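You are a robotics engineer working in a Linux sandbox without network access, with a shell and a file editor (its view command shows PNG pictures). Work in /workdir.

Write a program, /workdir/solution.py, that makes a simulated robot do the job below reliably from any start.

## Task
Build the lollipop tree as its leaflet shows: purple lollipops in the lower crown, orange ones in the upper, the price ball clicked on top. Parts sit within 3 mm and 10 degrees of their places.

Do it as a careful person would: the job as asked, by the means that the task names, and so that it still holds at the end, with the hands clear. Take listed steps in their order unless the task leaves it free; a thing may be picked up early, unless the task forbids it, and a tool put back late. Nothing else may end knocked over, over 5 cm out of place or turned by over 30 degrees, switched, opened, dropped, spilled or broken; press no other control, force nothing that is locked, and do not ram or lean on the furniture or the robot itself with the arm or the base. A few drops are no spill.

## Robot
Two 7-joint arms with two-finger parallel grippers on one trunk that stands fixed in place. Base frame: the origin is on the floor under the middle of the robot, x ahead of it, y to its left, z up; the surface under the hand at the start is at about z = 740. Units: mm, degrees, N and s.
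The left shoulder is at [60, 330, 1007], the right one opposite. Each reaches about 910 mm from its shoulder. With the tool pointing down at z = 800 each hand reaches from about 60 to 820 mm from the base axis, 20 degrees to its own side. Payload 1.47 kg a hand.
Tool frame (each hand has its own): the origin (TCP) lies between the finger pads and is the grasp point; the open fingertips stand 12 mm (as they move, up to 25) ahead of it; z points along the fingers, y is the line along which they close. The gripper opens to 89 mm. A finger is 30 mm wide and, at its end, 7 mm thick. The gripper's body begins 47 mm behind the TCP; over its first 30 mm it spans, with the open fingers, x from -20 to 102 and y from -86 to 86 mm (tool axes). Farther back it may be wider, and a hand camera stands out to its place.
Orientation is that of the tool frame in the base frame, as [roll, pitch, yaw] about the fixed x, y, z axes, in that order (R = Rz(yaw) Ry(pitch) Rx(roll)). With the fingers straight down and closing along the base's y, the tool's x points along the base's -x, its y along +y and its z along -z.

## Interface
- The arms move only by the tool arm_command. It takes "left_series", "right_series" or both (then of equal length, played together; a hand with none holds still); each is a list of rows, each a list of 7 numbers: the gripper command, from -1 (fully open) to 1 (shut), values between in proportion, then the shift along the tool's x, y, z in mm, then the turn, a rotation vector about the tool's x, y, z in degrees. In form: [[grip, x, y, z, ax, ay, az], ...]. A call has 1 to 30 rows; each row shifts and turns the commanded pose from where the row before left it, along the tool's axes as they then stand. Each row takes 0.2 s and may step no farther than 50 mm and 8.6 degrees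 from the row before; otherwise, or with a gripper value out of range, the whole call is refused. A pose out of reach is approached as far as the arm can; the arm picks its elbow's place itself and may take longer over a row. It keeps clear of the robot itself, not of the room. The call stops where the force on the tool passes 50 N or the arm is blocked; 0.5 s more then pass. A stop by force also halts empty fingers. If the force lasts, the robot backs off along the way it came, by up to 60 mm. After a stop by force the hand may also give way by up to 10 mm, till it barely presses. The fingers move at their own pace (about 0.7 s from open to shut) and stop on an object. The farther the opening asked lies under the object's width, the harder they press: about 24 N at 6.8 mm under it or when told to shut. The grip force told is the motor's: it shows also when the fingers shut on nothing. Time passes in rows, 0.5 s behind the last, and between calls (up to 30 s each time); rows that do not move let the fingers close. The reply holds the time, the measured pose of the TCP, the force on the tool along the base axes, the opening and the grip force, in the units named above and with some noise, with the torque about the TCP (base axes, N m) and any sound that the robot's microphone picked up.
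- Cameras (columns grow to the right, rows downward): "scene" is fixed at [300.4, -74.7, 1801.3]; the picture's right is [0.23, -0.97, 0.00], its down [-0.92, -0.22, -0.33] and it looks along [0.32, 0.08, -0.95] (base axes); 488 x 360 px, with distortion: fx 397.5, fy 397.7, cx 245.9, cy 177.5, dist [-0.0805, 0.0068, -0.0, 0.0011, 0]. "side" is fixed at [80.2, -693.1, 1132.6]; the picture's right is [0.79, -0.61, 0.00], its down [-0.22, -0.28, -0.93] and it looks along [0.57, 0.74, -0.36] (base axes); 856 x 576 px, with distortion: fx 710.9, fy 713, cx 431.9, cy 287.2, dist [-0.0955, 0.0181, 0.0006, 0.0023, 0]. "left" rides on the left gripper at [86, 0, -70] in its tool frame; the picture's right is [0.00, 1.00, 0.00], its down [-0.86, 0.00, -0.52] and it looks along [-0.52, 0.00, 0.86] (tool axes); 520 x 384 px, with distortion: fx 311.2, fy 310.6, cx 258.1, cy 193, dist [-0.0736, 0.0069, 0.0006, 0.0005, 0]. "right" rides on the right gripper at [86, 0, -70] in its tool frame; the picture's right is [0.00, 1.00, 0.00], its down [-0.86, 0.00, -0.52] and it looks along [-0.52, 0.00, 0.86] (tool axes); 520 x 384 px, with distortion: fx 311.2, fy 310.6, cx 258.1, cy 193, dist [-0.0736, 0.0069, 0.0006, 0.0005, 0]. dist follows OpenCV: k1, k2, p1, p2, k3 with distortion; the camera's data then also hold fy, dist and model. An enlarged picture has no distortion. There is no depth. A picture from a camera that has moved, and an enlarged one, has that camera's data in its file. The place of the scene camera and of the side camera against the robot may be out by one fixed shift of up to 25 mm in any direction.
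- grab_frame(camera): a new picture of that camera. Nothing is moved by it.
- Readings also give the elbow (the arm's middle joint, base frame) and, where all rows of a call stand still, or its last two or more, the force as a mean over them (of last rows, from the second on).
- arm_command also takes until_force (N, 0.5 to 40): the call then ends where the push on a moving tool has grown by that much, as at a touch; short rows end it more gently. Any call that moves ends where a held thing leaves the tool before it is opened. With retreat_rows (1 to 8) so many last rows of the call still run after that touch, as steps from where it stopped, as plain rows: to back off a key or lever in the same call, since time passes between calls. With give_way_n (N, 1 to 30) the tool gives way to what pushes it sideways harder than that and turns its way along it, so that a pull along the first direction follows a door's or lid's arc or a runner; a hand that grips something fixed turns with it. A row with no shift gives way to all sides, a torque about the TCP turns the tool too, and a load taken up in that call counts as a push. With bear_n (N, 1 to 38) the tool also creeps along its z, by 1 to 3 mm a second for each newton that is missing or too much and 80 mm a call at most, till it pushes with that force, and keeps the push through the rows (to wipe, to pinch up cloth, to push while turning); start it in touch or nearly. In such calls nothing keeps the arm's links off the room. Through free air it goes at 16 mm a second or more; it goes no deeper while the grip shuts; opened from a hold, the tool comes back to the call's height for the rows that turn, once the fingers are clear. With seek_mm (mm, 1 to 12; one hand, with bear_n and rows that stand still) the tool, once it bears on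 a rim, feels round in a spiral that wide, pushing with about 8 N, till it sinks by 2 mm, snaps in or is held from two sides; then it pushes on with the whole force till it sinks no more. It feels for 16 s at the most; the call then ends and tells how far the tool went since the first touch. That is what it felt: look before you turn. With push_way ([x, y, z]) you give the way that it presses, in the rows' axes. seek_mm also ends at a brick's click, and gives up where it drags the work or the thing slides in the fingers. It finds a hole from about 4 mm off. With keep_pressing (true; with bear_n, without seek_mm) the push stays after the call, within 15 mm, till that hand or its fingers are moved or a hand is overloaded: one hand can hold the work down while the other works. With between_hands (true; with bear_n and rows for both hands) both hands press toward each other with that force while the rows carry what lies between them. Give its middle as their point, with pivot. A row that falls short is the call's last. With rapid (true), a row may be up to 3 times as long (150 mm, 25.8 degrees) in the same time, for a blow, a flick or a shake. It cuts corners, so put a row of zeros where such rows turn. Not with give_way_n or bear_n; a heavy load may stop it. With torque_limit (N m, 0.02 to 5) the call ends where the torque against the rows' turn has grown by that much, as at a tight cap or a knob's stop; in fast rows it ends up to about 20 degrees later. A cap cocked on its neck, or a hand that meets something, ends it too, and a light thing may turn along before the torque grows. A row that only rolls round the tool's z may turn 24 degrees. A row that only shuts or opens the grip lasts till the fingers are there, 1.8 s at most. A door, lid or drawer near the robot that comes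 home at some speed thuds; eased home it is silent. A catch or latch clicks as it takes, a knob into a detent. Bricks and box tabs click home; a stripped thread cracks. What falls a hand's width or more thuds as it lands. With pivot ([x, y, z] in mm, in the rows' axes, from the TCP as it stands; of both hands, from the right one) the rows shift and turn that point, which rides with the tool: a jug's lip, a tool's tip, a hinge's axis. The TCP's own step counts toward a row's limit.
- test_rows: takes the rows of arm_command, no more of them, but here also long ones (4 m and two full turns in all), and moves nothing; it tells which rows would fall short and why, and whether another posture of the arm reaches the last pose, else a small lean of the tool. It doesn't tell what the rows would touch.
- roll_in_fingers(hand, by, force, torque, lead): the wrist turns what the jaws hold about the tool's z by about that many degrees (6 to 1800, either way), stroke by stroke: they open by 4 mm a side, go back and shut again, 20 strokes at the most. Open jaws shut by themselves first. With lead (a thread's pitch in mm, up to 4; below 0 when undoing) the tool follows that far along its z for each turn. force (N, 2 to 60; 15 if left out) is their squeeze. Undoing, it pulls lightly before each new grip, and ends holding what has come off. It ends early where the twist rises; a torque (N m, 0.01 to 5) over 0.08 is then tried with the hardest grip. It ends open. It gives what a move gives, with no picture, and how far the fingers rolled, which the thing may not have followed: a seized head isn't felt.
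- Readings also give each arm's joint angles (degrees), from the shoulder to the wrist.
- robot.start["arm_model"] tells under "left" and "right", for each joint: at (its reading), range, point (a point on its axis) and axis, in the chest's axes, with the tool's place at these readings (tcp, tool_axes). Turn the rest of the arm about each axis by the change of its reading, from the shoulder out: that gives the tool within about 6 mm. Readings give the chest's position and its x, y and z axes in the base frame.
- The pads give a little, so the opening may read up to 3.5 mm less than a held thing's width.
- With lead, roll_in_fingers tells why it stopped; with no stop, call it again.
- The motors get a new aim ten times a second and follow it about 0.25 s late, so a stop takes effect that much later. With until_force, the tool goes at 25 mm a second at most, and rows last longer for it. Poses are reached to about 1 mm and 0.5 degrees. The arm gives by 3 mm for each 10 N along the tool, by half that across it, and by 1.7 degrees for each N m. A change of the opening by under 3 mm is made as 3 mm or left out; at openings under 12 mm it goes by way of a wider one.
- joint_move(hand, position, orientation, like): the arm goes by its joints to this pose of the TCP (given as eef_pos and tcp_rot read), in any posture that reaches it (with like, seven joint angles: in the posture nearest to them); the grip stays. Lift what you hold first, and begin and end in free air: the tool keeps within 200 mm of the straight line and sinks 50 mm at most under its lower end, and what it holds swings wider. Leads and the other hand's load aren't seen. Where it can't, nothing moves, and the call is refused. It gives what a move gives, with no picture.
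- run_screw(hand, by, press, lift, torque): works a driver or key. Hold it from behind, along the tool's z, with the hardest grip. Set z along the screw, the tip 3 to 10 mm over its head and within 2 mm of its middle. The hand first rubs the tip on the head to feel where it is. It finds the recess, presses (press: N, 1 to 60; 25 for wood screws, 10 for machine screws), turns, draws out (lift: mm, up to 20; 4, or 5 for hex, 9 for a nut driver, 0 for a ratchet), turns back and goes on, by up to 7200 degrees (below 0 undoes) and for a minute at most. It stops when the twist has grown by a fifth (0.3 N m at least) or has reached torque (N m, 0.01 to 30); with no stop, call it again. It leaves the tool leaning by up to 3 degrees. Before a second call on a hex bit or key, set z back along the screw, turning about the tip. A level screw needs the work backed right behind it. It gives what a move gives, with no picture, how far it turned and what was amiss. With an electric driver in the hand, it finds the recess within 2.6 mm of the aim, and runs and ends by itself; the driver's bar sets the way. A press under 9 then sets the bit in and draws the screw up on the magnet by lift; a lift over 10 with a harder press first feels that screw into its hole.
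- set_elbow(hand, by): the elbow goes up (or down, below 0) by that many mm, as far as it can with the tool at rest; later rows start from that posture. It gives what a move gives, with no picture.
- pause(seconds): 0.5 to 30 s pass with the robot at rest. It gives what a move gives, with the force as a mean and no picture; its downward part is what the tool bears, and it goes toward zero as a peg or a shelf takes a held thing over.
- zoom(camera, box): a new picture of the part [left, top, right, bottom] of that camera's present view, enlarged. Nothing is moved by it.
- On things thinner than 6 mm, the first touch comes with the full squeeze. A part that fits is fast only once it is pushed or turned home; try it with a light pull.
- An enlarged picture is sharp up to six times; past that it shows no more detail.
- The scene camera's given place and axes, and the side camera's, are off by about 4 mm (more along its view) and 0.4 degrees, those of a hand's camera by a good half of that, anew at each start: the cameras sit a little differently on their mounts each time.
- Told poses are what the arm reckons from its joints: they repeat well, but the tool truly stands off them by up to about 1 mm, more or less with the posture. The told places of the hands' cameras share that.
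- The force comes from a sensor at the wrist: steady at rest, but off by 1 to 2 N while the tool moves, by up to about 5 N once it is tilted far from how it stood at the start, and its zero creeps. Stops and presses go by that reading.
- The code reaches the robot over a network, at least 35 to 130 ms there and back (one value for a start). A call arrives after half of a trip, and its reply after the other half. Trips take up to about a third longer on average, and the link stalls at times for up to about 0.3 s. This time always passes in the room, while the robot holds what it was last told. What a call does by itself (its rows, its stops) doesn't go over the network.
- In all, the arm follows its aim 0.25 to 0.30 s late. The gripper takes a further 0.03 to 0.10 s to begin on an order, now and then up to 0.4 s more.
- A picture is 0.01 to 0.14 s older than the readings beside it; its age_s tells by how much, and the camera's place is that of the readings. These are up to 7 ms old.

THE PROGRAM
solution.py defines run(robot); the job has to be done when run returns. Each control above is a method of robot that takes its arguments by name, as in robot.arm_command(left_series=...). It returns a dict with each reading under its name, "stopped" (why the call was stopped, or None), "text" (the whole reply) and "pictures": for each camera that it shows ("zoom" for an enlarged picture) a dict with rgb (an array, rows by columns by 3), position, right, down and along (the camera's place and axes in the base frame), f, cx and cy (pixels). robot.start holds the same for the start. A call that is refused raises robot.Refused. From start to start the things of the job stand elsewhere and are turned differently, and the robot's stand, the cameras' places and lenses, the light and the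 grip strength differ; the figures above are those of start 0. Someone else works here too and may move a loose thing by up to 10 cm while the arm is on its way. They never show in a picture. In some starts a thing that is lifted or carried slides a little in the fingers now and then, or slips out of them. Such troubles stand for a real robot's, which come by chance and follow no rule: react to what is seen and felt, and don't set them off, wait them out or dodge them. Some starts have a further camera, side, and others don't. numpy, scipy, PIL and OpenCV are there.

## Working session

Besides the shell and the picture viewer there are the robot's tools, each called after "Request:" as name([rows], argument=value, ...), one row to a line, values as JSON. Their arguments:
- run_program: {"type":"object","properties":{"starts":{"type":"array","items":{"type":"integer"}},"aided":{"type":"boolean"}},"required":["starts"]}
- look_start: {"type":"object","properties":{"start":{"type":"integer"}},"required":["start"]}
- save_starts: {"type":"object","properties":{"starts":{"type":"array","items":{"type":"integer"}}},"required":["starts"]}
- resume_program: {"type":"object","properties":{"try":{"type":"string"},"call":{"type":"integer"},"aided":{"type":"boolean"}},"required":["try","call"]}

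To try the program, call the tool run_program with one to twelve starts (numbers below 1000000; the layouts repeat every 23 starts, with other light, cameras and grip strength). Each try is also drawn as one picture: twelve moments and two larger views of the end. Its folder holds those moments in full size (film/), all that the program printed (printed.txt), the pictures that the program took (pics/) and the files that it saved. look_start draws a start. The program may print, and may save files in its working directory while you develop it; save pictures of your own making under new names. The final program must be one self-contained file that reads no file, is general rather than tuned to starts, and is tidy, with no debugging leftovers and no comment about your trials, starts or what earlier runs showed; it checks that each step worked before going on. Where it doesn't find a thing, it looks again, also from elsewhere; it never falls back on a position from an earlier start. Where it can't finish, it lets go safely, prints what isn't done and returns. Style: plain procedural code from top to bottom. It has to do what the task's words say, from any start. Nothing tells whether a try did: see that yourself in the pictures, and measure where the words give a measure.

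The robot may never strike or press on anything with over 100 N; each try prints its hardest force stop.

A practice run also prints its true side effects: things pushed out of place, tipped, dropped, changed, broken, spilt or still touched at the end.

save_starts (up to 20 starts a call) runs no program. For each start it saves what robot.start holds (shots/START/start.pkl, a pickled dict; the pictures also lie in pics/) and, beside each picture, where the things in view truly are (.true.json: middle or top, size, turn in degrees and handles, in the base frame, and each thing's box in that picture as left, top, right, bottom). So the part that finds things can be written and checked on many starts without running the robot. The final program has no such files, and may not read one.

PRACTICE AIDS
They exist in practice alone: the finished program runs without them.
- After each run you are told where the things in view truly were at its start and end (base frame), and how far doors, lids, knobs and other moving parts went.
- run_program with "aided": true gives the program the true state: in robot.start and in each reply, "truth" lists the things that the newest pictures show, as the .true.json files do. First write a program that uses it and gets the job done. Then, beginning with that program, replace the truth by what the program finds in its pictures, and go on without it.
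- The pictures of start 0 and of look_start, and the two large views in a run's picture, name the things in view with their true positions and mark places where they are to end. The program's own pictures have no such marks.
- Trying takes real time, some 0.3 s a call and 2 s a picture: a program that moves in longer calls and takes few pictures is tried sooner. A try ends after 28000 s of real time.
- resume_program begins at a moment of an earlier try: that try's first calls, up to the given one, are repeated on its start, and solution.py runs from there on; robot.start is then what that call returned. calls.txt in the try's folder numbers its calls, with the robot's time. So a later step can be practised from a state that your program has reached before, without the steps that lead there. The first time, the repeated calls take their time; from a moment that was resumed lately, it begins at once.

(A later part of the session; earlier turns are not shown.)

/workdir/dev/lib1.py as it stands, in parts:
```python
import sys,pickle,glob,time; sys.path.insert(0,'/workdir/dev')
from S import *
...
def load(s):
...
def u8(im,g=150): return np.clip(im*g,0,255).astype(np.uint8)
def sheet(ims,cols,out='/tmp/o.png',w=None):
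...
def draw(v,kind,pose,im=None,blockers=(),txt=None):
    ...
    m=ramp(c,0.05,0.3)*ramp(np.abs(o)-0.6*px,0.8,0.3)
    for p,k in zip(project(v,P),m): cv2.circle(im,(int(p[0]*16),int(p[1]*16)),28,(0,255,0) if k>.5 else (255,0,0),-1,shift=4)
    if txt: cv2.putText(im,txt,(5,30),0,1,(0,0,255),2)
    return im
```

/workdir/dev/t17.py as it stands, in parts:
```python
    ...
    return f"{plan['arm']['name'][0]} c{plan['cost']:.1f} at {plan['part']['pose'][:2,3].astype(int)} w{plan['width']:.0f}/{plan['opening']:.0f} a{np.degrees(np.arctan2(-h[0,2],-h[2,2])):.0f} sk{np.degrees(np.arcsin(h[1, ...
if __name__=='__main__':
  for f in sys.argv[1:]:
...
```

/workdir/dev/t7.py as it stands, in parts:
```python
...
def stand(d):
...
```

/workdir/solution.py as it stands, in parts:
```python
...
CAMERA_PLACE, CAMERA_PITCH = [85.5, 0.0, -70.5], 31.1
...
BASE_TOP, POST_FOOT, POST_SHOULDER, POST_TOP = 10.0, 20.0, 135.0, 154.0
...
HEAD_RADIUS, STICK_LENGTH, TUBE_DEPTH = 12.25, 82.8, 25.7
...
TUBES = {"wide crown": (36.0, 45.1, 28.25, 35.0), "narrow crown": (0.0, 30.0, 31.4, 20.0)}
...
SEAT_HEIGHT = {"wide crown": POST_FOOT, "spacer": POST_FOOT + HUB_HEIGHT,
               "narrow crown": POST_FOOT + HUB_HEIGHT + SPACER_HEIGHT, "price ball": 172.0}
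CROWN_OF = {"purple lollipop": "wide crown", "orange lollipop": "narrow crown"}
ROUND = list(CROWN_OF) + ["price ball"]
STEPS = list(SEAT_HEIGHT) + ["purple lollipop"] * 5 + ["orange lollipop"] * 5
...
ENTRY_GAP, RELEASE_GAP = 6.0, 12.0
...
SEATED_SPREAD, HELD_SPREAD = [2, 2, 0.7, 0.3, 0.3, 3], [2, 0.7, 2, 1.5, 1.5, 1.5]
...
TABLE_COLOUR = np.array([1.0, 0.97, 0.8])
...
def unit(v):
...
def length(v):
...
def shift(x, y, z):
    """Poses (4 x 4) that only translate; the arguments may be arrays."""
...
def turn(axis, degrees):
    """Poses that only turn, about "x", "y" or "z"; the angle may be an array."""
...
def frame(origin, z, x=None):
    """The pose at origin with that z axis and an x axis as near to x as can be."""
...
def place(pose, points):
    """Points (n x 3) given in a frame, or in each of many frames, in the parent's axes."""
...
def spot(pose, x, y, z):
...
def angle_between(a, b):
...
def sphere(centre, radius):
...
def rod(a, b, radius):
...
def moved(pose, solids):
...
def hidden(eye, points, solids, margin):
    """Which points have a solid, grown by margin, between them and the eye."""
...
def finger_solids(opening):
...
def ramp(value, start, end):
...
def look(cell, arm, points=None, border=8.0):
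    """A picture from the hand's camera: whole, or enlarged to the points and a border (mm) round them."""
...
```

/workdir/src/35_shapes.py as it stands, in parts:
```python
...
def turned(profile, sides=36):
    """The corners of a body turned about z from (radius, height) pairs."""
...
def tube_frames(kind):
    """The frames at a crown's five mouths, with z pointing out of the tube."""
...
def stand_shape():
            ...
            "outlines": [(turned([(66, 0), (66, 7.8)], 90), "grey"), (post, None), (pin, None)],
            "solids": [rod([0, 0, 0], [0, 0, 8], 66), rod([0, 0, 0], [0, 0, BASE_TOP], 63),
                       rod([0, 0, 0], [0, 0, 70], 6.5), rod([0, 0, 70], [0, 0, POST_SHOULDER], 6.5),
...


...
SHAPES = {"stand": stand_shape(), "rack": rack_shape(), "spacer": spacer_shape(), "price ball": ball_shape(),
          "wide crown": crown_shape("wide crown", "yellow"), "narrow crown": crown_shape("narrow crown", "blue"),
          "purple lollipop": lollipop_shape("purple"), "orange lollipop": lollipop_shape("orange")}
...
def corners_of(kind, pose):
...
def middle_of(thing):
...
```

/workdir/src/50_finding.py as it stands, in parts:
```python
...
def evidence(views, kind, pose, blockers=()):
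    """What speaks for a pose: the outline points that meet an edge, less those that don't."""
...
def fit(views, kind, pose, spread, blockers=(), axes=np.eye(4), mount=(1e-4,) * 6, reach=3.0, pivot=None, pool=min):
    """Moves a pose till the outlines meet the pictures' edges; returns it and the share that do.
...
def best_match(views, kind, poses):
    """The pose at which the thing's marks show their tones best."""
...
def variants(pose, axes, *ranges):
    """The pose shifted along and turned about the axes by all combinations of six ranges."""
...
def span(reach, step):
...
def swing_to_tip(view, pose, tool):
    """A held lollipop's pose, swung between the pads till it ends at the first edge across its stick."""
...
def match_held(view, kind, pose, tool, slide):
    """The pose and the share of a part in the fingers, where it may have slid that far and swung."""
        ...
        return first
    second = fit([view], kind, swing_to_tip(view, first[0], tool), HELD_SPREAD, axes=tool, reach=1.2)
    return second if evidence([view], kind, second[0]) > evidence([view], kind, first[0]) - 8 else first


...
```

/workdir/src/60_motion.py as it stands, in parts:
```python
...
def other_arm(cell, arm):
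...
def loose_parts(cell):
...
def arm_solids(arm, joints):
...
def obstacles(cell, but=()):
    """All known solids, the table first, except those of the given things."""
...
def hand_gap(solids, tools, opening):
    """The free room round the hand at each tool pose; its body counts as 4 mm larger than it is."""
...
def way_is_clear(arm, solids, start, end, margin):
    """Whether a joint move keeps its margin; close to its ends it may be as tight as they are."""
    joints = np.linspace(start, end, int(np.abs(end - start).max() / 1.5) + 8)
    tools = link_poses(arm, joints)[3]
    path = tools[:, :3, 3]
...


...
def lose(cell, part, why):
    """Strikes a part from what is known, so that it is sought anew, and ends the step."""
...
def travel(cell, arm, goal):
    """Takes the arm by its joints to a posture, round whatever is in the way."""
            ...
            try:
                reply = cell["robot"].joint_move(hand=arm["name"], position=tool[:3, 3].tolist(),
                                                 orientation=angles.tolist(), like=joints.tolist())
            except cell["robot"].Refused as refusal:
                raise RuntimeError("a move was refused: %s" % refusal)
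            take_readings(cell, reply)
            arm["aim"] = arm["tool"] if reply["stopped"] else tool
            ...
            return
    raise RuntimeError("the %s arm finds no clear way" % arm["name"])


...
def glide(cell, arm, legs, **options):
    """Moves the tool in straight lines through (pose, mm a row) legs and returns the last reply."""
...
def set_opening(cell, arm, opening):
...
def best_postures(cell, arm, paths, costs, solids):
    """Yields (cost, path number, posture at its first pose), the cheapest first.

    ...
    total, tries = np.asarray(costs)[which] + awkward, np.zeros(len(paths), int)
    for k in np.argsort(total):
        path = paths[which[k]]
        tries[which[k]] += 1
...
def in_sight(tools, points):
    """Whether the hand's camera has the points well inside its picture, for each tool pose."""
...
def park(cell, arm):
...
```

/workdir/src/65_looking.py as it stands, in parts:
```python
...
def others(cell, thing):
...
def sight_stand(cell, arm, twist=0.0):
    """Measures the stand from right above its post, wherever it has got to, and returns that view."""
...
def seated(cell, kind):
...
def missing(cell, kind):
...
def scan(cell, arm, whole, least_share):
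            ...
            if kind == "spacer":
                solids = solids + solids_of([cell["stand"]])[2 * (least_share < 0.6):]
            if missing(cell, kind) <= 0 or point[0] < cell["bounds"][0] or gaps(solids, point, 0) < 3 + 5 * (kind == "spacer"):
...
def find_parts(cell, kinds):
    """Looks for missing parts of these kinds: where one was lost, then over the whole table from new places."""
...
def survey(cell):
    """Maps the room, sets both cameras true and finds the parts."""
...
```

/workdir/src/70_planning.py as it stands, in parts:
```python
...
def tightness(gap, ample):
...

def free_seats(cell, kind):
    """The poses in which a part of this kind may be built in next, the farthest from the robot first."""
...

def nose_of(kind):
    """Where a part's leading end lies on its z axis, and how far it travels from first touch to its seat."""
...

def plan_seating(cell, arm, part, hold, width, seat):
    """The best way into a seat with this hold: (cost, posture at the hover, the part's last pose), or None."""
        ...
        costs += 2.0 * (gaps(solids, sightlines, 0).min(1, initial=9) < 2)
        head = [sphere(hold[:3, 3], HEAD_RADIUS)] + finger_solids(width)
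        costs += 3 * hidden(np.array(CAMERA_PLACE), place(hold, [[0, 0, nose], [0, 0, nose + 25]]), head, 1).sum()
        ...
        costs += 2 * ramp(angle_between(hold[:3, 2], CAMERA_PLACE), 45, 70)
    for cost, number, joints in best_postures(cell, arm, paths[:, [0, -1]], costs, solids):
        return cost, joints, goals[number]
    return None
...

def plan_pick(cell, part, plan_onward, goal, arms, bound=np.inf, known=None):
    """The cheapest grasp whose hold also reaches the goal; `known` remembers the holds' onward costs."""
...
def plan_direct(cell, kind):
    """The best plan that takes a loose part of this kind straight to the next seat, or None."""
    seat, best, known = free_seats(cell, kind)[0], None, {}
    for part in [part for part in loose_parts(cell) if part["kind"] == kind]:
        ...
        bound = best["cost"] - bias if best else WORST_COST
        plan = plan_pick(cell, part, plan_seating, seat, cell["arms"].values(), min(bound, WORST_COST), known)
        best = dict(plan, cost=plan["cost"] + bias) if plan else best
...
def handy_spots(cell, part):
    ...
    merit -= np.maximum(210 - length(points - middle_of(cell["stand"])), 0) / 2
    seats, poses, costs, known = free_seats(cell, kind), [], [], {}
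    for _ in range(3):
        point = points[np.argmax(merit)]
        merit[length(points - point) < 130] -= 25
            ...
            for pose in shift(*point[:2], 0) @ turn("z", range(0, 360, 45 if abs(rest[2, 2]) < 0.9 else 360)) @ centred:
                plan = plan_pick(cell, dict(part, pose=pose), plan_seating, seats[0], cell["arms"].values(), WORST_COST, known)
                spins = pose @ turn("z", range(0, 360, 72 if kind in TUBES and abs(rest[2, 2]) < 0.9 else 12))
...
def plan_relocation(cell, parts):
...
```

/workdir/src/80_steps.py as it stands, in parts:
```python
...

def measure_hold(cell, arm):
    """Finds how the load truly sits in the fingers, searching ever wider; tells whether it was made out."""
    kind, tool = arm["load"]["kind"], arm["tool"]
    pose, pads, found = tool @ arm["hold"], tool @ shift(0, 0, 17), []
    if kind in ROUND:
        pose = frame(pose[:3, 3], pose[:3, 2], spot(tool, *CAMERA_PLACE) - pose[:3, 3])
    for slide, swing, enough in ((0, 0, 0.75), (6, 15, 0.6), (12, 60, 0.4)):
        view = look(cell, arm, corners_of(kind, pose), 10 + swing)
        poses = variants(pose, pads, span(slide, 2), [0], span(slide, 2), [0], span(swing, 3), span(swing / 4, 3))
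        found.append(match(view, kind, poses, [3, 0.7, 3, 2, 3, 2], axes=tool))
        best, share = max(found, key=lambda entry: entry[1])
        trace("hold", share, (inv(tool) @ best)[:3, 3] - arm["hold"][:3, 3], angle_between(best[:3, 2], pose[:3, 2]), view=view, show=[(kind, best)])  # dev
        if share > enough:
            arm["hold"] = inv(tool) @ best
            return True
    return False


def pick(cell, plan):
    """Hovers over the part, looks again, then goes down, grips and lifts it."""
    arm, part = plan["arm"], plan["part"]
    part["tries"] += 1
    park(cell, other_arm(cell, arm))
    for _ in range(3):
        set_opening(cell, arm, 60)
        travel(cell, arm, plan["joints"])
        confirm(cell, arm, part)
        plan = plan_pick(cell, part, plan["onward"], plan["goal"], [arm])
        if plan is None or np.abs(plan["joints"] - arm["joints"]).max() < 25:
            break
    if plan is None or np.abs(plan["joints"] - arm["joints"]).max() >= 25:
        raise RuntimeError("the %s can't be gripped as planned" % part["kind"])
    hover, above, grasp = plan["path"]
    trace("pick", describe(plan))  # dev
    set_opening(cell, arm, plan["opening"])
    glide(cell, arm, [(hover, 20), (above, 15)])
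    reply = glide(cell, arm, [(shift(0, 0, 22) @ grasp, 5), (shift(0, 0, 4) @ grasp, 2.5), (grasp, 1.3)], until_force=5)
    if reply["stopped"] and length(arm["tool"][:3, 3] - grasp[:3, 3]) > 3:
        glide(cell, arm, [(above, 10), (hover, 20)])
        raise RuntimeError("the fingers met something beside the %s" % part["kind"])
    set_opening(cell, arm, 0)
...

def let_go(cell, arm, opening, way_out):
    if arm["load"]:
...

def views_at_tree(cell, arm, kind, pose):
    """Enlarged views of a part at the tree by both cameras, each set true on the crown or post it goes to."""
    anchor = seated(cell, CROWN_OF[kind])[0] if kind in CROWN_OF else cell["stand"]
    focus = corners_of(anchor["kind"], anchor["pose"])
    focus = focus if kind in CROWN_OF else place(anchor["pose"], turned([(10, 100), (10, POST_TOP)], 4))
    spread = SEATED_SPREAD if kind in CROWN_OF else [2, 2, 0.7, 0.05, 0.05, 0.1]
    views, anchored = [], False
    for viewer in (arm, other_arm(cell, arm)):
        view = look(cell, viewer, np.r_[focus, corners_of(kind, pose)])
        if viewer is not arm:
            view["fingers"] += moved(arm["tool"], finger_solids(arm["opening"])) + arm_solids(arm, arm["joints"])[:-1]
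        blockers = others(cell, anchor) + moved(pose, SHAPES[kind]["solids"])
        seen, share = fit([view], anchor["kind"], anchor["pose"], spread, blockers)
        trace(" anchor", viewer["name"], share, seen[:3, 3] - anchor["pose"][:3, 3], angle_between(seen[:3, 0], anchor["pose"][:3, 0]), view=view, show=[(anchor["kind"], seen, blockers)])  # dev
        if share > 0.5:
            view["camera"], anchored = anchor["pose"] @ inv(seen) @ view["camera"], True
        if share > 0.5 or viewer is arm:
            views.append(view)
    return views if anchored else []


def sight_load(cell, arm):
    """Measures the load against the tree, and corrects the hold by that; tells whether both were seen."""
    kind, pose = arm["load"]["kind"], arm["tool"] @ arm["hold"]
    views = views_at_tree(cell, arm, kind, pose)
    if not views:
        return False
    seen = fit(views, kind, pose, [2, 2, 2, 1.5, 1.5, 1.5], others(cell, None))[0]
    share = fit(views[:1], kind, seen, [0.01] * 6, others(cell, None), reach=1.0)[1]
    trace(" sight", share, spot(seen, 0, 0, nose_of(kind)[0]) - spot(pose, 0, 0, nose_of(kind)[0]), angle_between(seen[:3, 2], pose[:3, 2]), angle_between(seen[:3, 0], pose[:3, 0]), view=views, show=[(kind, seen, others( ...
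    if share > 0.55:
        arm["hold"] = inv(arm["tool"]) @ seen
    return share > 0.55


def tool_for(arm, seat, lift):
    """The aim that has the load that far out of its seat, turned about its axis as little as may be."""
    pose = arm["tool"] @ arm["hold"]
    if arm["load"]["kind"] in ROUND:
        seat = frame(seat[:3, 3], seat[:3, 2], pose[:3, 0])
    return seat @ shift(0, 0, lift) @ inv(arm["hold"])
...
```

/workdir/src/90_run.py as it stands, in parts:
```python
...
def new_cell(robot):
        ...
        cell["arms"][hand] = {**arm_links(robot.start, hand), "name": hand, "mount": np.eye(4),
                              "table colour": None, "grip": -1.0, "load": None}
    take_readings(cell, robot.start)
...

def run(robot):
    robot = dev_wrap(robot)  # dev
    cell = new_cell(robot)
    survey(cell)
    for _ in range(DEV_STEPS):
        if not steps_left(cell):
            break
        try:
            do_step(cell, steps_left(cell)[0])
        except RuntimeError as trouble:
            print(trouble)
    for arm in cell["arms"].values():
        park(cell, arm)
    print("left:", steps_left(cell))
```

```bash
cd /workdir && python3 - <<'E'
p='src/50_finding.py'; s=open(p).read()
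s=s.replace('''    second = fit([view], kind, swing_to_tip(view, first[0], tool), HELD_SPREAD, axes=tool, reach=1.2)
    return second if evidence([view], kind, second[0]) > evidence([view], kind, first[0]) - 8 else first
''','''    second = fit([view], kind, swing_to_tip(view, first[0], tool), HELD_SPREAD, axes=tool, reach=2.0)
    second = fit([view], kind, swing_to_tip(view, second[0], tool), HELD_SPREAD, axes=tool, reach=1.0)
    return second if second[1] > first[1] - 0.08 else first
''')
open(p,'w').write(s)

p='src/35_shapes.py'; s=open(p).read()
s=s.replace("rod([0, 0, 0], [0, 0, BASE_TOP], 63),","rod([0, 0, 0], [0, 0, BASE_TOP], 63), rod([0, 0, 0], [0, 0, 16], 30),")
open(p,'w').write(s)
p='src/65_looking.py'; s=open(p).read()
s=s.replace('[2 * (least_share < 0.6):]','[3 * (least_share < 0.6):]')
open(p,'w').write(s)

p='src/60_motion.py'; s=open(p).read()
s=s.replace('''    joints = np.linspace(start, end, int(np.abs(end - start).max() / 1.5) + 8)
''','''    if any(np.abs(np.subtract(way, [start, end])).max() < 10 for way in arm["refused"]):
        return False
    joints = np.linspace(start, end, int(np.abs(end - start).max() / 1.5) + 8)
''')
s=s.replace('''    for _ in range(3):
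        if np.abs(goal - arm["joints"]).max() < 1.5:''','''    for _ in range(5):
        if np.abs(goal - arm["joints"]).max() < 1.5:''')
s=s.replace('''            except cell["robot"].Refused as refusal:
                raise RuntimeError("a move was refused: %s" % refusal)
''','''            except cell["robot"].Refused:
                trace("REFUSED", arm["name"], arm["joints"], joints)  # dev
                arm["refused"].append([arm["joints"], joints])
                break
''')
s=s.replace('''    raise RuntimeError("the %s arm finds no clear way" % arm["name"])''','''    arm["shunned"].append(goal)
    raise RuntimeError("the %s arm finds no clear way" % arm["name"])''')
s=s.replace('''    for k in np.argsort(total):
        path = paths[which[k]]''','''    for joints in arm["shunned"]:
        total += 10 * (np.abs(options - joints).max(1, initial=0) < 30)
    for k in np.argsort(total):
        path = paths[which[k]]''')
open(p,'w').write(s)

p='src/70_planning.py'; s=open(p).read()
a=s.index("def free_seats"); b=s.index("def nose_of")
s=s[:a]+'''def seats_for(cell, kind):
    if kind in SEAT_HEIGHT:
        return [cell["stand"]["pose"] @ shift(0, 0, SEAT_HEIGHT[kind])]
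    crown = seated(cell, CROWN_OF[kind])[0]
    return crown["pose"] @ tube_frames(crown["kind"]) @ shift(0, 0, STICK_LENGTH - TUBE_DEPTH)


def seat_of(cell, part):
    return min(seats_for(cell, part["kind"]), key=lambda seat: length(seat[:3, 3] - part["pose"][:3, 3]))


def next_seat(cell, kind):
    """The pose in which the next part of this kind is built in: the free one farthest from the robot."""
    taken = [seat_of(cell, part) for part in seated(cell, kind)]
    free = [seat for seat in seats_for(cell, kind) if not any(np.allclose(seat, other) for other in taken)]
    return max(free, key=lambda seat: length(seat[:2, 3]))


'''+s[b:]
s=s.replace("free_seats(cell, kind)[0]","next_seat(cell, kind)").replace("seats, poses, costs, known = free_seats(cell, kind), [], [], {}","seat, poses, costs, known = next_seat(cell, kind), [], [], {}").replace("plan_seating, seats[0],","plan_seating, seat,")
a=s.index("        head = [sphere(hold[:3, 3]"); b=s.index("    for cost, number, joints in best_postures(cell, arm, paths[:, [0, -1]], costs, solids):")
s=s[:a]+s[b:]
s=s.replace('''best_postures(cell, arm, paths[:, [0, -1]], costs, solids):
        return cost, joints, goals[number]''','''best_postures(cell, arm, paths[:, [0, -1]], costs, solids):
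        return cost + blindness(kind, hold, width), joints, goals[number]''')
s=s.replace('''def plan_seating(''','''def blindness(kind, hold, width):
    """A cost for how poorly the hand's own camera can measure a part in this hold."""
    eye, fingers = np.array(CAMERA_PLACE), finger_solids(width)
    if kind in CROWN_OF:
        stick = place(hold, [[0, 0, -STICK_LENGTH], [0, 0, 25 - STICK_LENGTH]])
        unseen = hidden(eye, stick, fingers + [sphere(hold[:3, 3], HEAD_RADIUS)], 1) | ~in_sight(np.eye(4), stick)
        return 3 * unseen.sum() + 2.5 * ramp(abs(unit(stick[0] - eye) @ hold[:3, 2]), 0.6, 0.1)
    if kind in TUBES:
        return 6 * ramp(hidden(eye, corners_of(kind, hold)[::5], fingers, 0).mean(), 0.25, 0.75)
    return 2 * ramp(angle_between(hold[:3, 2], eye), 45, 70) * (kind == "spacer")


def plan_seating(''')
s=s.replace('''def plan_pick(''','''def plan_pressing(cell, arm, part, hold, width, seat):
    """The cost of pushing a part that is already on its way into the seat home with this hold, or None."""
    tools = shift(*(seat[:3, 3] - part["pose"][:3, 3])[:, None] * np.linspace(0, 1, 6)) @ part["pose"] @ inv(hold)
    room = hand_gap(obstacles(cell, [part]), tools, width + RELEASE_GAP).min()
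    return (1 + tightness(room, 8),) if room > 1.5 and width > 10 else None


def plan_pick(''')
open(p,'w').write(s)

p='src/80_steps.py'; s=open(p).read()
a=s.index("def measure_hold")
s=s[:a]+'''def measure_hold(cell, arm):
    """Finds how the load truly sits in the fingers, searching ever wider; tells whether it was made out."""
    kind, tool, pose = arm["load"]["kind"], arm["tool"], arm["tool"] @ arm["hold"]
    for border, slides, enough in ((16, (0, 5), 0.55), (60, (0, 5, 14), 0.4)):
        view = look(cell, arm, corners_of(kind, pose), border)
        found = [match_held(view, kind, pose, tool, slide) for slide in slides]
        best, share = found[np.argmax([evidence([view], kind, one) for one, _ in found] - 0.7 * np.array(slides))]
        trace("hold", share, (inv(tool) @ best)[:3, 3] - arm["hold"][:3, 3], angle_between(best[:3, 2], pose[:3, 2]), view=view, show=[(kind, best)], prior=pose, tool=tool)  # dev
        if share > enough:
            arm["hold"] = inv(tool) @ best
            return True
    return False


def close_on(cell, plan):
    """Goes down from the hover and grips the part."""
    arm, part = plan["arm"], plan["part"]
    hover, above, grasp = plan["path"]
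    trace("pick", describe(plan))  # dev
    set_opening(cell, arm, plan["opening"])
    glide(cell, arm, [(hover, 20), (above, 15)])
    reply = glide(cell, arm, [(shift(0, 0, 22) @ grasp, 5), (shift(0, 0, 4) @ grasp, 2.5), (grasp, 1.3)], until_force=5)
    if reply["stopped"] and length(arm["tool"][:3, 3] - grasp[:3, 3]) > 3:
        glide(cell, arm, [(above, 10), (hover, 20)])
        raise RuntimeError("the fingers met something beside the %s" % part["kind"])
    set_opening(cell, arm, 0)
    if not max(plan["width"] - 5, 0.4) < arm["opening"] < plan["width"] + 4:
        let_go(cell, arm, plan["opening"], [above, hover])
        raise RuntimeError("the fingers didn't close on the %s" % part["kind"])
    arm.update({"load": part, "hold": inv(arm["tool"]) @ part["pose"], "held width": plan["width"]})


def pick(cell, plan):
    """Hovers over the part, looks again, then grips and lifts it."""
    arm, part = plan["arm"], plan["part"]
    part["tries"] += 1
    park(cell, other_arm(cell, arm))
    for _ in range(3):
        set_opening(cell, arm, 60)
        travel(cell, arm, plan["joints"])
        confirm(cell, arm, part)
        plan = plan_pick(cell, part, plan["onward"], plan["goal"], [arm])
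        if plan is None:
            break
        if np.abs(plan["joints"] - arm["joints"]).max() < 25:
            hover, above, grasp = plan["path"]
            close_on(cell, plan)
            glide(cell, arm, [(shift(0, 0, 6) @ grasp, 3), (above, 9), (hover, 18)])
            measure_hold(cell, arm)
            return
    raise RuntimeError("the %s can't be gripped as planned" % part["kind"])


'''+s[s.index("def let_go"):s.index("def views_at_tree")]+'''def views_at_tree(cell, arm, kind, pose):
    """Enlarged views of a part at the tree by both cameras, each set true on a crown or the stand.

    There are none if neither camera sees the tree where it is known to stand.
    """
    crowns = seated(cell, "narrow crown") + seated(cell, "wide crown")
    anchors = sorted(crowns, key=lambda crown: crown["kind"] != CROWN_OF.get(kind)) + [cell["stand"]]
    focus = place(cell["stand"]["pose"], turned([(10, 100), (10, POST_TOP)], 4))
    focus = np.r_[corners_of(anchors[0]["kind"], anchors[0]["pose"]) if crowns else focus, corners_of(kind, pose)]
    views, anchored = [], False
    for viewer in (arm, other_arm(cell, arm)):
        view = look(cell, viewer, focus)
        if viewer is not arm:
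            view["fingers"] += moved(arm["tool"], finger_solids(arm["opening"])) + arm_solids(arm, arm["joints"])[:-1]
        for anchor in anchors:
            blockers = others(cell, anchor) + moved(pose, SHAPES[kind]["solids"])
            spread = SEATED_SPREAD[:3] + [0.05] * 3 if anchor is cell["stand"] else SEATED_SPREAD
            seen, share = fit([view], anchor["kind"], anchor["pose"], spread, blockers)
            trace(" anchor", viewer["name"], anchor["kind"], share, seen[:3, 3] - anchor["pose"][:3, 3], angle_between(seen[:3, 0], anchor["pose"][:3, 0]), view=view, show=[(anchor["kind"], seen, blockers)])  # dev
            if share > 0.5:
                view["camera"], anchored = anchor["pose"] @ inv(seen) @ view["camera"], True
                break
        if share > 0.5 or viewer is arm:
            views.append(view)
    return views if anchored else []


def sight_load(cell, arm):
    """The load's pose as it is seen against the tree, or None if the tree isn't seen."""
    kind, pose = arm["load"]["kind"], arm["tool"] @ arm["hold"]
    views = views_at_tree(cell, arm, kind, pose)
    if not views:
        return None
    pose = views[0]["camera"] @ inv(views[0]["told"] @ arm["mount"]) @ pose
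    seen, share = fit(views, kind, pose, [1.2, 1.2, 1.2, 1, 1, 1], others(cell, None), reach=2.5, pool=max)
    trace(" sight", share, spot(seen, 0, 0, nose_of(kind)[0]) - spot(pose, 0, 0, nose_of(kind)[0]), angle_between(seen[:3, 2], pose[:3, 2]), angle_between(seen[:3, 0], pose[:3, 0]), view=views, show=[(kind, seen, others(cell, None))], prior=pose)  # dev
    return seen if share > 0.45 else pose


def sight_seat(cell, arm, kind, seat):
    """The pose of a part that sits in the seat or part of the way in, or None if none is seen there."""
    nose, depth = nose_of(kind)
    views, blockers = views_at_tree(cell, arm, kind, seat), others(cell, None)
    if not views:
        return None
    pivot, lean = [0, 0, nose + 10], 4.0 if kind in CROWN_OF else 0.5
    poses = variants(seat, seat @ shift(*pivot), [0], [0], np.arange(0, depth, 1.5), span(1.5 * lean, 2) * (lean > 1),
                     span(1.5 * lean, 2) * (lean > 1), span(36 * (kind not in ROUND), 4))
    home = poses[length(spot(poses, *pivot) - spot(seat, *pivot)) < 1]
    found = [fit(views, kind, pose, [0.5, 0.5, 1, lean, lean, 3], blockers, seat, pivot=pivot, pool=max)
             for pose in (seat, best_match(views, kind, home), best_match(views, kind, poses))]
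    pose, share = found[np.argmax([evidence(views, kind, one, blockers) for one, _ in found] - np.array([0, 2, 12]))]
    trace(" seat seen", share, spot(inv(seat) @ pose, *pivot) - pivot, angle_between(pose[:3, 2], seat[:3, 2]), view=views, show=[(kind, pose, blockers)], prior=seat)  # dev
    return pose if share > 0.45 else None


def before_seat(pose, seat, kind):
    """The pose right before the seat; a round part is turned about its axis as little as may be."""
    if kind in ROUND:
        seat = frame(seat[:3, 3], seat[:3, 2], pose[:3, 0])
    return seat @ shift(0, 0, nose_of(kind)[1] + ENTRY_GAP)


def line_up(cell, arm, seat):
    """Brings the load right before its seat, by sight; returns its pose there, or None."""
    kind = arm["load"]["kind"]
    ends = [[0, 0, nose_of(kind)[0]], [0, 0, nose_of(kind)[0] + 40]]
    for _ in range(5):
        pose = sight_load(cell, arm)
        if pose is None:
            break
        goal, hold = before_seat(pose, seat, kind), inv(arm["tool"]) @ pose
        miss = length(place(goal, ends) - place(pose, ends)).max()
        trace(" miss", spot(inv(goal) @ pose, *ends[0]) - ends[0], miss)  # dev
        glide(cell, arm, [(goal @ inv(pose) @ arm["aim"], 6)])
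        if miss < 1.5:
            return arm["tool"] @ hold
        measure_hold(cell, arm)
    return None


def push_in(cell, arm, pose, seat):
    """Slides the load along its seat's axis, slowly at the mouth and at the end, till it bears.

    Returns how far it then stands out of its seat.
    """
    kind, hold = arm["load"]["kind"], inv(arm["tool"]) @ pose
    depth, out = nose_of(kind)[1], (inv(seat) @ pose)[2, 3]
    if kind in CROWN_OF:
        legs = [(5, [(depth - 6, 1.3), (4, 2.5), (-6, 1.0)])]
    elif kind == "price ball":
        legs = [(30, [(depth - 3, 1.5), (-13, 1.0)])]
    else:
        legs = [(8, [(depth - 29, 1.8)]), (15, [(6, 3.5), (-6, 1.3)])]
    start = shift(*-out * seat[:3, 2]) @ arm["aim"]
    for force, stretches in legs:
        way = [(shift(*to * seat[:3, 2]) @ start, step) for to, step in stretches if to < out]
        if way and glide(cell, arm, way, until_force=force)["stopped"]:
            break
    trace(" pushed", (inv(seat) @ arm["tool"] @ hold)[:3, 3], arm["force"])  # dev
    if length(arm["aim"][:3, 3] - arm["tool"][:3, 3]) > 1:
        glide(cell, arm, [(arm["tool"], 3)])
    before = arm["hold"]
    measure_hold(cell, arm)
    slid = arm["tool"][:3, :3] @ (arm["hold"] - before)[:3, 3]
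    return (inv(seat) @ arm["tool"] @ hold)[2, 3] + slid @ seat[:3, 2]


def press_home(cell, part, seat):
    """Grips a part that stands proud of its seat and pushes it in; returns the arm that did."""
    plan = plan_pick(cell, part, plan_pressing, seat, cell["arms"].values())
    if plan is None:
        raise RuntimeError("the %s can't be pressed home" % part["kind"])
    arm, (hover, above, _) = plan["arm"], plan["path"]
    park(cell, other_arm(cell, arm))
    travel(cell, arm, plan["joints"])
    close_on(cell, plan)
    push_in(cell, arm, part["pose"], seat)
    let_go(cell, arm, plan["width"] + RELEASE_GAP, [above, hover])
    return arm


def check_seat(cell, arm, part, seat):
    """Looks whether the part sits in the seat, and presses it home if it stands proud."""
    for presses_left in (2, 1, 0):
        cell["parts"] = [other for other in cell["parts"] if other is not part]
        pose = sight_seat(cell, arm, part["kind"], seat)
        if pose is None:
            return False
        part.update(pose=pose, seated=True)
        cell["parts"].append(part)
        if (inv(seat) @ pose)[2, 3] < 2.2 or not presses_left:
            return True
        arm = press_home(cell, part, seat)


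def build_in(cell, arm):
    """Takes the load to the next seat and puts it in; tells whether the hold allowed that."""
    part, width = arm["load"], arm["held width"]
    kind = part["kind"]
    depth, nudges = nose_of(kind)[1], [0, 0, 1, -1, 2]
    for _ in range(9):
        plan = plan_seating(cell, arm, part, arm["hold"], width, next_seat(cell, kind))
        if plan is None or not nudges:
            return False
        _, joints, seat = plan
        trace("seat", plan[0], joints)  # dev
        travel(cell, arm, joints)
        hover, planned = arm["aim"], arm["hold"]
        if not measure_hold(cell, arm) and kind not in TUBES:
            return False
        if length((arm["hold"] - planned) @ [0, 0, -80, 1]) > 6:
            continue
        sightline = unit(spot(inv(seat) @ arm["tool"], *CAMERA_PLACE) * [1, 1, 0])
        nudge = shift(*2.5 * nudges[0] * sightline) if kind in ROUND else turn("z", 18 * nudges[0])
        pose = line_up(cell, arm, seat @ nudge)
        if pose is None:
            glide(cell, arm, [(hover, 10)])
            sight_stand(cell, other_arm(cell, arm))
            park(cell, other_arm(cell, arm))
            continue
        entry = arm["aim"]
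        out = push_in(cell, arm, pose, seat)
        trace(" out", out)  # dev
        if -4 < out < (3 if kind in ROUND else depth - 31):
            let_go(cell, arm, width + RELEASE_GAP, [shift(*24 * seat[:3, 2]) @ arm["aim"], hover])
            found = check_seat(cell, arm, part, seat)
            trace_truth(cell, part, seat)  # dev
            if not found:
                lose(cell, part, "isn't seen in its seat")
            return True
        nudges.pop(0)
        glide(cell, arm, [(entry, 4), (hover, 10)])
    return False


def recover(cell, kind):
    """Finds the parts that have gone missing: on the tree, if one was lost near it, or on the table."""
    if cell["lost at"] is not None and length((cell["lost at"] - middle_of(cell["stand"]))[:2]) < 130:
        for arm in cell["arms"].values():
            if missing(cell, kind):
                sight_stand(cell, arm)
                check_seat(cell, arm, {"kind": kind, "tries": 0}, next_seat(cell, kind))
    find_parts(cell, STEPS)


def do_step(cell, kind):
    """Does the next thing toward building in a part of this kind."""
    arm = next((arm for arm in cell["arms"].values() if arm["load"]), None)
    if arm is None:
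        parts = [part for part in loose_parts(cell) if part["kind"] == kind]
        if cell["lost at"] is not None or not parts:
            return recover(cell, kind)
        plan = plan_direct(cell, kind) or plan_relocation(cell, parts)
        if plan is None:
            trace("NOPLAN", kind, dump=cell)  # dev
            raise RuntimeError("no %s can be taken" % kind)
        trace("PLAN", kind, describe(plan), dump=cell)  # dev
        pick(cell, plan)
        arm = plan["arm"]
        if plan["onward"] is plan_laying:
            return lay_down(cell, arm, plan["goal"])
    if arm["load"]["kind"] != kind or not build_in(cell, arm):
        lay_down(cell, arm, handy_spots(cell, arm["load"]))
'''
open(p,'w').write(s)

p='src/90_run.py'; s=open(p).read()
s=s.replace('''"grip": -1.0, "load": None}''','''"grip": -1.0, "load": None, "refused": [], "shunned": []}''')
a=s.index("def run(robot)")
s=s[:a]+'''def run(robot):
    robot = dev_wrap(robot)  # dev
    cell = new_cell(robot)
    survey(cell)
    fewest, tries = len(STEPS), 0
    while steps_left(cell) and tries < 7:
        try:
            do_step(cell, steps_left(cell)[0])
        except RuntimeError as trouble:
            print(trouble)
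        tries = 0 if len(steps_left(cell)) < fewest else tries + 1
        fewest = min(fewest, len(steps_left(cell)))
    for arm in cell["arms"].values():
        park(cell, arm)
    trace_end(cell)  # dev
    print("left:", steps_left(cell))
'''
open(p,'w').write(s)
E
cat > dev/hooks.py <<'E'


import pickle, time, os, builtins
_D = {"n": 0, "clock": 0, "truth": [], "calls": 0}
def _fmt(a):
    if isinstance(a, np.ndarray) and a.ndim: return "[" + " ".join("%.1f" % v for v in a.ravel()) + "]"
    return "%.2f" % a if isinstance(a, (float, np.floating, np.ndarray)) else str(a)
def print(*a):
    builtins.print("%d" % _D["clock"], *a); trace("!!", *a)
def trace(*a, view=None, show=(), dump=None, **more):
    tag = ""
    os.makedirs("dbg", exist_ok=True)
    if view is not None:
        _D["n"] += 1; tag = " #%d" % _D["n"]
        vs = [dict({k: v[k] for k in ("told", "camera", "lens", "distortion", "fingers")}, colour=v["arm"]["table colour"], hand=v["arm"]["name"])
              for v in (view if isinstance(view, list) else [view])]
        pickle.dump(dict(label=a[0], views=vs, show=show, truth=_D["truth"], **more), open("dbg/%d.pkl" % _D["n"], "wb"))
    if dump is not None:
        pickle.dump(dict(dump, robot=None, holds={}), open("dbg/cell%d.pkl" % _D["calls"], "wb"))
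    open("trace.txt", "a").write("%d/%d " % (_D["clock"], _D["calls"]) + " ".join(map(_fmt, a)) + tag + "\n")
def describe(plan):
    t = plan['path'][-1]; h = inv(t) @ plan['part']['pose']
    return (f"{plan['arm']['name'][0]} {plan['onward'].__name__[5:].upper() + ' ' if plan['onward'] is not plan_seating else ''}c{plan['cost']:.1f} at {plan['part']['pose'][:2,3].astype(int)} w{plan['width']:.0f}/{plan['opening']:.0f} "
            f"a{np.degrees(np.arctan2(-h[0,2],-h[2,2])):.0f} sk{np.degrees(np.arcsin(h[1,2])):.0f} o{h[[0,2],3].round()} roll{np.degrees(np.arcsin(t[2,1])):.0f}")
def trace_truth(cell, part, seat):
    if "truth" not in cell["robot"].start: return
    T = [t for h in ("left", "right") for t in cell["robot"].grab_frame(camera=h)["truth"]]
    z = -35.4 if part["kind"] in CROWN_OF else -6.1 if part["kind"] == "price ball" else SHAPES[part["kind"]]["middle"][2]
    m = spot(seat, 0, 0, z)
    T = [t for t in T if part["kind"].split()[-1] in t["name"]]
    if T:
        t = min(T, key=lambda t: length(np.array(t["centre"]) - m))
        trace(" TRUTH", np.array(t["centre"]), t.get("tilt"), "off", (np.array(t["centre"]) - m) @ seat[:3, :3])
def trace_end(cell):
    trace("END", dump=cell)
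    for arm in cell["arms"].values():
        if cell["stand"]:
            v = look(cell, arm, place(cell["stand"]["pose"], turned([(70, 0), (95, 110), (60, 215)], 6)))
            cv2.imwrite("end_%s.jpg" % arm["name"], np.clip(v["image"][..., ::-1] * 150, 0, 255).astype(np.uint8))
class dev_wrap:
    def __init__(s, r): s.r = r; s.start = r.start; s.Refused = r.Refused
    def __getattr__(s, name):
        def call(**k):
            rep = getattr(s.r, name)(**k); _D["calls"] += 1
            _D["clock"] = rep.get("clock", _D["clock"]); _D["truth"] = rep.get("truth", _D["truth"])
            if rep.get("heard") or (rep.get("stopped") and "changed by as much" not in rep["stopped"]): trace("  <", name, (rep.get("stopped") or "")[:150], rep.get("heard") or "")
            return rep
        return call
E
cat > dev/lib2.py <<'E'
import sys,json,os; sys.path.insert(0,'/workdir/dev')
from lib1 import *
_idx={}
def rundir(r): return glob.glob('/workdir/runs/%s'%r.replace(':','_start'))[0]+'/'
def rec(r,n):
    R=rundir(r)
    if R not in _idx:
        fs=sorted(glob.glob(R+'pics/*.json'),key=lambda f:int(f.split('/')[-1].split('_')[0]));fs=[f for f in fs if 'true' not in f];js=[json.load(open(f)) for f in fs]
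        _idx[R]=(fs,np.array([j['position']+j['right']+[j['f'],j['cx'],j['cy']] for j in js]))
    d=pickle.load(open(R+'dbg/%d.pkl'%n,'rb'));fs,K=_idx[R]
    for v in d['views']:
        k=np.r_[v['told'][:3,3],v['told'][:3,0],v['lens'][0,0],v['lens'][:2,2]];e=np.abs(K-k).sum(1);i=np.argmin(e)
        if e[i]>1: print('no pic',n,e[i])
        rgb=np.array(Image.open(fs[i][:-4]+'png').convert('RGB'))
        v['image']=cv2.GaussianBlur((rgb/v['colour']*TABLE_COLOUR).astype(np.float32),(0,0),.7)
    return d
def cellof(r,n): return pickle.load(open(rundir(r)+'dbg/cell%d.pkl'%n,'rb'))
if __name__=='__main__':
    ims=[]
    for a in sys.argv[1:]:
        if ':' in a: r=a;continue
        d=rec(r,int(a))
        for v in d['views']:
            im=u8(v['image'])
            for kind,pose,*bl in d['show']: draw(v,kind,pose,im,bl[0] if bl else ())
            cv2.putText(im,'%s %s %s'%(r,a,d['label']),(4,22),0,.7,(0,0,255),2);ims.append(im)
    sheet(ims,min(3,len(ims)) if len(ims)!=4 else 2,w=None if len(ims)<=6 else 440)
E
sed -i 's/),28,(0,255,0)/),22,(0,255,0)/' dev/lib1.py
cat > sumr.sh <<'E'
#!/bin/bash
# usage: sumr.sh 012_start2 [from clock] [to clock]: short trace
awk -F/ -v a=${2:-0} -v b=${3:-99999} '$1>=a && $1<=b' /workdir/runs/$1/trace.txt | grep -E "PLAN|!!|TRUTH| out |seat seen|REFUSED|  <" | sed 's/ lollipop//; s/sk-\?0 //; s/roll-\?0//' | cut -c1-130
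E
chmod +x sumr.sh; ./build.sh dev/hooks.py; python3 -m pyflakes solution.py 2>/dev/null | head; cd dev; python3 t21.py | awk '{for(i=2;i<=NF;i++){split($i,a,"/"); n++; if(a[3]>3)b++}} END{print b"/"n}'; sed -i 's/free_seats(cell, *\([a-z]*\))\[0\]/next_seat(cell,\1)/' t17.py; cat t17.py
```

```text
12/175
from lib1 import *
def desc(plan):
    t=plan['path'][-1];h=inv(t)@plan['part']['pose']
    return f"{plan['arm']['name'][0]} c{plan['cost']:.1f} at {plan['part']['pose'][:2,3].astype(int)} w{plan['width']:.0f}/{plan['opening']:.0f} a{np.degrees(np.arctan2(-h[0,2],-h[2,2])):.0f} sk{np.degrees(np.arcsin(h[1,2])):.0f} o{h[[0,2],3].round()} roll{np.degrees(np.arcsin(t[2,1])):.0f} q7 {plan['joints'][6]:.0f}"
if __name__=='__main__':
  for f in sys.argv[1:]:
    cell=pickle.load(open(f,'rb'))
    print(f,[a['home'].astype(int) for a in cell['arms'].values()])
    for kind in STEPS:
        t0=time.time();plan=plan_direct(cell,kind);dt=time.time()-t0
        seat=next_seat(cell,kind)
        if plan:
            p=plan['part'];c,j,g=plan_seating(cell,plan['arm'],p,inv(plan['path'][-1])@p['pose'],plan['width'],seat)
            print(kind[:6],f'{dt:.1f}s',desc(plan),f'| {c:.1f}',j.astype(int))
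        else:
            print(kind,'NONE',round(dt,1));p=[p for p in loose_parts(cell) if p['kind']==kind][0];g=seat
        p['pose']=g;p['seated']=True
```

Request:
run_program(starts=[0,1,2,3], aided=true)

```text
start 0: the program ran to its end; ended at 652 s after 493 calls; force stops 0; side effects: lolly orange is still touched; picture: runs/012_start0/film.png
truly, at the start (base frame, mm): black tree stand middle [599.0, 36.0, 817.0], turned -172.0 degrees; wide crown middle [650.0, 480.0, 761.0], turned -82.0 degrees; lollipop middle [692.0, 186.0, 748.0], turned 14.0 degrees; lollipop middle [759.0, 397.0, 748.0], turned -3.0 degrees; lollipop middle [357.0, 375.0, 748.0], turned -176.0 degrees; lollipop middle [451.0, -316.0, 748.0], turned -41.0 degrees; lollipop middle [626.0, -347.0, 748.0], turned 26.0 degrees; narrow crown middle [412.0, 51.0, 761.0], turned -91.0 degrees; lollipop middle [470.0, 247.0, 748.0], turned -12.0 degrees; lollipop middle [544.0, 143.0, 748.0], turned 58.0 degrees; lollipop middle [701.0, -107.0, 748.0], turned -42.0 degrees; lollipop middle [411.0, -107.0, 748.0], turned -4.0 degrees; lollipop middle [585.0, -113.0, 748.0], turned 161.0 degrees; white spacer middle [647.0, 278.0, 755.0], turned 32.0 degrees; red price ball middle [779.0, -138.0, 757.0], turned 167.0 degrees; wooden lollipop rack middle [540.0, -185.0, 756.0], turned -90.0 degrees
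truly, at the end (base frame, mm): black tree stand middle [599.0, 36.0, 817.0], turned -172.0 degrees; wide crown middle [597.0, 40.0, 781.0], turned 116.0 degrees; lollipop middle [652.0, 9.0, 805.0], turned 123.0 degrees; lollipop middle [589.0, -22.0, 805.0], turned 110.0 degrees; lollipop middle [642.0, 77.0, 805.0], turned 28.0 degrees; lollipop middle [573.0, 89.0, 805.0], turned 61.0 degrees; lollipop middle [541.0, 28.0, 805.0], turned 38.0 degrees; narrow crown middle [601.0, 33.0, 853.0], turned 116.0 degrees; lollipop middle [616.0, 1.0, 883.0], turned -38.0 degrees; lollipop middle [544.0, 143.0, 748.0], turned 58.0 degrees; lollipop middle [638.0, 41.0, 882.0], turned 103.0 degrees; lollipop middle [606.0, 75.0, 883.0], turned 154.0 degrees; lollipop middle [267.0, -574.0, 1038.0], turned 156.0 degrees; white spacer middle [599.0, 36.0, 817.0], turned -28.0 degrees; red price ball middle [599.0, 36.0, 906.0], turned 14.0 degrees; wooden lollipop rack middle [540.0, 305.0, 756.0], turned -90.0 degrees
619 there is no place to lay the orange lollipop down
619 there is no place to lay the orange lollipop down
619 there is no place to lay the orange lollipop down
619 there is no place to lay the orange lollipop down
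619 there is no place to lay the orange lollipop down
619 there is no place to lay the orange lollipop down
619 there is no place to lay the orange lollipop down
652 left: ['orange lollipop', 'orange lollipop']

start 1: the program ran to its end; ended at 1164 s after 966 calls; force stops 0; side effects: none; picture: runs/012_start1/film.png
truly, at the start (base frame, mm): black tree stand middle [575.0, -40.0, 817.0], turned -90.0 degrees; wide crown middle [687.0, 142.0, 761.0], turned 98.0 degrees; lollipop middle [387.0, 100.0, 748.0], turned 143.0 degrees; lollipop middle [718.0, 294.0, 748.0], turned 103.0 degrees; lollipop middle [406.0, 329.0, 748.0], turned -45.0 degrees; lollipop middle [417.0, -27.0, 748.0], turned 50.0 degrees; lollipop middle [731.0, -128.0, 748.0], turned 1.0 degrees; narrow crown middle [362.0, -129.0, 761.0], turned 79.0 degrees; lollipop middle [421.0, 135.0, 748.0], turned -162.0 degrees; lollipop middle [484.0, 321.0, 748.0], turned 152.0 degrees; lollipop middle [640.0, -178.0, 748.0], turned 34.0 degrees; lollipop middle [472.0, -465.0, 748.0], turned 87.0 degrees; lollipop middle [651.0, -277.0, 748.0], turned -61.0 degrees; white spacer middle [550.0, 422.0, 755.0], turned 68.0 degrees; red price ball middle [444.0, -109.0, 764.0], turned -175.0 degrees; wooden lollipop rack middle [540.0, 205.0, 756.0], turned -90.0 degrees
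truly, at the end (base frame, mm): black tree stand middle [575.0, -40.0, 817.0], turned -90.0 degrees; wide crown middle [578.0, -36.0, 781.0], turned 51.0 degrees; lollipop middle [542.0, 9.0, 805.0], turned -122.0 degrees; lollipop middle [518.0, -56.0, 805.0], turned 31.0 degrees; lollipop middle [612.0, 6.0, 805.0], turned 36.0 degrees; lollipop middle [630.0, -61.0, 805.0], turned 9.0 degrees; lollipop middle [572.0, -99.0, 805.0], turned 72.0 degrees; narrow crown middle [577.0, -42.0, 853.0], turned 122.0 degrees; lollipop middle [614.0, -30.0, 883.0], turned 64.0 degrees; lollipop middle [539.0, -25.0, 883.0], turned 133.0 degrees; lollipop middle [596.0, -73.0, 883.0], turned 27.0 degrees; lollipop middle [579.0, -1.0, 883.0], turned -32.0 degrees; lollipop middle [550.0, -70.0, 883.0], turned -175.0 degrees; white spacer middle [575.0, -40.0, 817.0], turned -166.0 degrees; red price ball middle [575.0, -40.0, 906.0], turned -177.0 degrees; wooden lollipop rack middle [540.0, 205.0, 756.0], turned -90.0 degrees
572 the left arm finds no clear way
580 stopped (left hand): the arm was blocked (forearm on something outside); the commanded pose is now the measured one
1163 left: []

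start 2: the program ran to its end; ended at 428 s after 301 calls; force stops 0; side effects: none; picture: runs/012_start2/film.png
truly, at the start (base frame, mm): black tree stand middle [575.0, 60.0, 817.0], turned -90.0 degrees; wide crown middle [673.0, 224.0, 761.0], turned 90.0 degrees; lollipop middle [596.0, 228.0, 748.0], turned 0.0 degrees; lollipop middle [388.0, 431.0, 748.0], turned -7.0 degrees; lollipop middle [371.0, 236.0, 748.0], turned -7.0 degrees; lollipop middle [651.0, 115.0, 748.0], turned 11.0 degrees; lollipop middle [426.0, -77.0, 748.0], turned -176.0 degrees; narrow crown middle [407.0, 52.0, 761.0], turned 61.0 degrees; lollipop middle [711.0, 72.0, 748.0], turned 21.0 degrees; lollipop middle [475.0, 521.0, 748.0], turned 129.0 degrees; lollipop middle [708.0, -194.0, 748.0], turned -103.0 degrees; lollipop middle [450.0, -209.0, 748.0], turned -178.0 degrees; lollipop middle [730.0, -52.0, 748.0], turned 115.0 degrees; white spacer middle [433.0, 336.0, 755.0], turned -8.0 degrees; red price ball middle [380.0, -176.0, 764.0], turned -129.0 degrees; wooden lollipop rack middle [540.0, -185.0, 756.0], turned -90.0 degrees
truly, at the end (base frame, mm): black tree stand middle [575.0, 59.0, 817.0], turned -91.0 degrees; wide crown middle [578.0, 62.0, 781.0], turned 53.0 degrees; lollipop middle [596.0, 228.0, 748.0], turned 0.0 degrees; lollipop middle [388.0, 431.0, 748.0], turned -7.0 degrees; lollipop middle [371.0, 236.0, 748.0], turned -7.0 degrees; lollipop middle [651.0, 115.0, 748.0], turned 11.0 degrees; lollipop middle [426.0, -77.0, 748.0], turned -176.0 degrees; narrow crown middle [407.0, 52.0, 761.0], turned 61.0 degrees; lollipop middle [711.0, 72.0, 748.0], turned 21.0 degrees; lollipop middle [475.0, 521.0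, 748.0], turned 129.0 degrees; lollipop middle [708.0, -194.0, 748.0], turned -103.0 degrees; lollipop middle [450.0, -209.0, 748.0], turned -178.0 degrees; lollipop middle [730.0, -52.0, 748.0], turned 115.0 degrees; white spacer middle [575.0, 59.0, 817.0], turned -166.0 degrees; red price ball middle [380.0, -176.0, 764.0], turned -129.0 degrees; wooden lollipop rack middle [540.0, 305.0, 756.0], turned -90.0 degrees
319 the narrow crown can't be gripped as planned
336 the narrow crown can't be gripped as planned
353 the narrow crown can't be gripped as planned
370 the narrow crown can't be gripped as planned
387 the narrow crown can't be gripped as planned
403 the narrow crown can't be gripped as planned
421 the narrow crown can't be gripped as planned
427 left: ['narrow crown', 'price ball', 'purple lollipop', 'purple lollipop', 'purple lollipop', 'purple lollipop', 'purple lollipop', 'orange lollipop', 'orange lollipop', 'orange lollipop', 'orange lollipop', 'orange lollipop']

start 3: the program ran to its end; ended at 737 s after 560 calls; force stops 0; side effects: none; picture: runs/012_start3/film.png
truly, at the start (base frame, mm): black tree stand middle [625.0, 160.0, 817.0], turned -90.0 degrees; wide crown middle [388.0, 427.0, 761.0], turned 162.0 degrees; lollipop middle [681.0, 435.0, 748.0], turned 70.0 degrees; lollipop middle [811.0, 425.0, 748.0], turned -14.0 degrees; lollipop middle [647.0, 605.0, 748.0], turned -16.0 degrees; lollipop middle [458.0, 6.0, 748.0], turned 91.0 degrees; lollipop middle [487.0, -239.0, 748.0], turned 167.0 degrees; narrow crown middle [751.0, 141.0, 761.0], turned -165.0 degrees; lollipop middle [501.0, 608.0, 748.0], turned -121.0 degrees; lollipop middle [673.0, 5.0, 748.0], turned 170.0 degrees; lollipop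 middle [699.0, 316.0, 748.0], turned -152.0 degrees; lollipop middle [498.0, 177.0, 748.0], turned -113.0 degrees; lollipop middle [424.0, -125.0, 748.0], turned 135.0 degrees; white spacer middle [884.0, 478.0, 755.0], turned 7.0 degrees; red price ball middle [854.0, -129.0, 757.0], turned -53.0 degrees; wooden lollipop rack middle [590.0, -85.0, 756.0], turned -90.0 degrees
truly, at the end (base frame, mm): black tree stand middle [625.0, 160.0, 817.0], turned -90.0 degrees; wide crown middle [621.0, 159.0, 781.0], turned -161.0 degrees; lollipop middle [590.0, 207.0, 805.0], turned 62.0 degrees; lollipop middle [569.0, 141.0, 805.0], turned -96.0 degrees; lollipop middle [660.0, 208.0, 805.0], turned 39.0 degrees; lollipop middle [682.0, 143.0, 805.0], turned 147.0 degrees; lollipop middle [626.0, 101.0, 805.0], turned 75.0 degrees; narrow crown middle [623.0, 161.0, 853.0], turned -18.0 degrees; lollipop middle [625.0, 200.0, 883.0], turned 175.0 degrees; lollipop middle [649.0, 129.0, 883.0], turned 176.0 degrees; lollipop middle [588.0, 173.0, 883.0], turned 113.0 degrees; lollipop middle [663.0, 173.0, 883.0], turned -8.0 degrees; lollipop middle [602.0, 129.0, 883.0], turned 149.0 degrees; white spacer middle [625.0, 160.0, 817.0], turned -92.0 degrees; red price ball middle [625.0, 160.0, 907.0], turned -95.0 degrees; thick gum packet middle [591.0, -491.0, 758.0], turned 0.0 degrees
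424 the purple lollipop isn't seen in its seat
736 left: []
```

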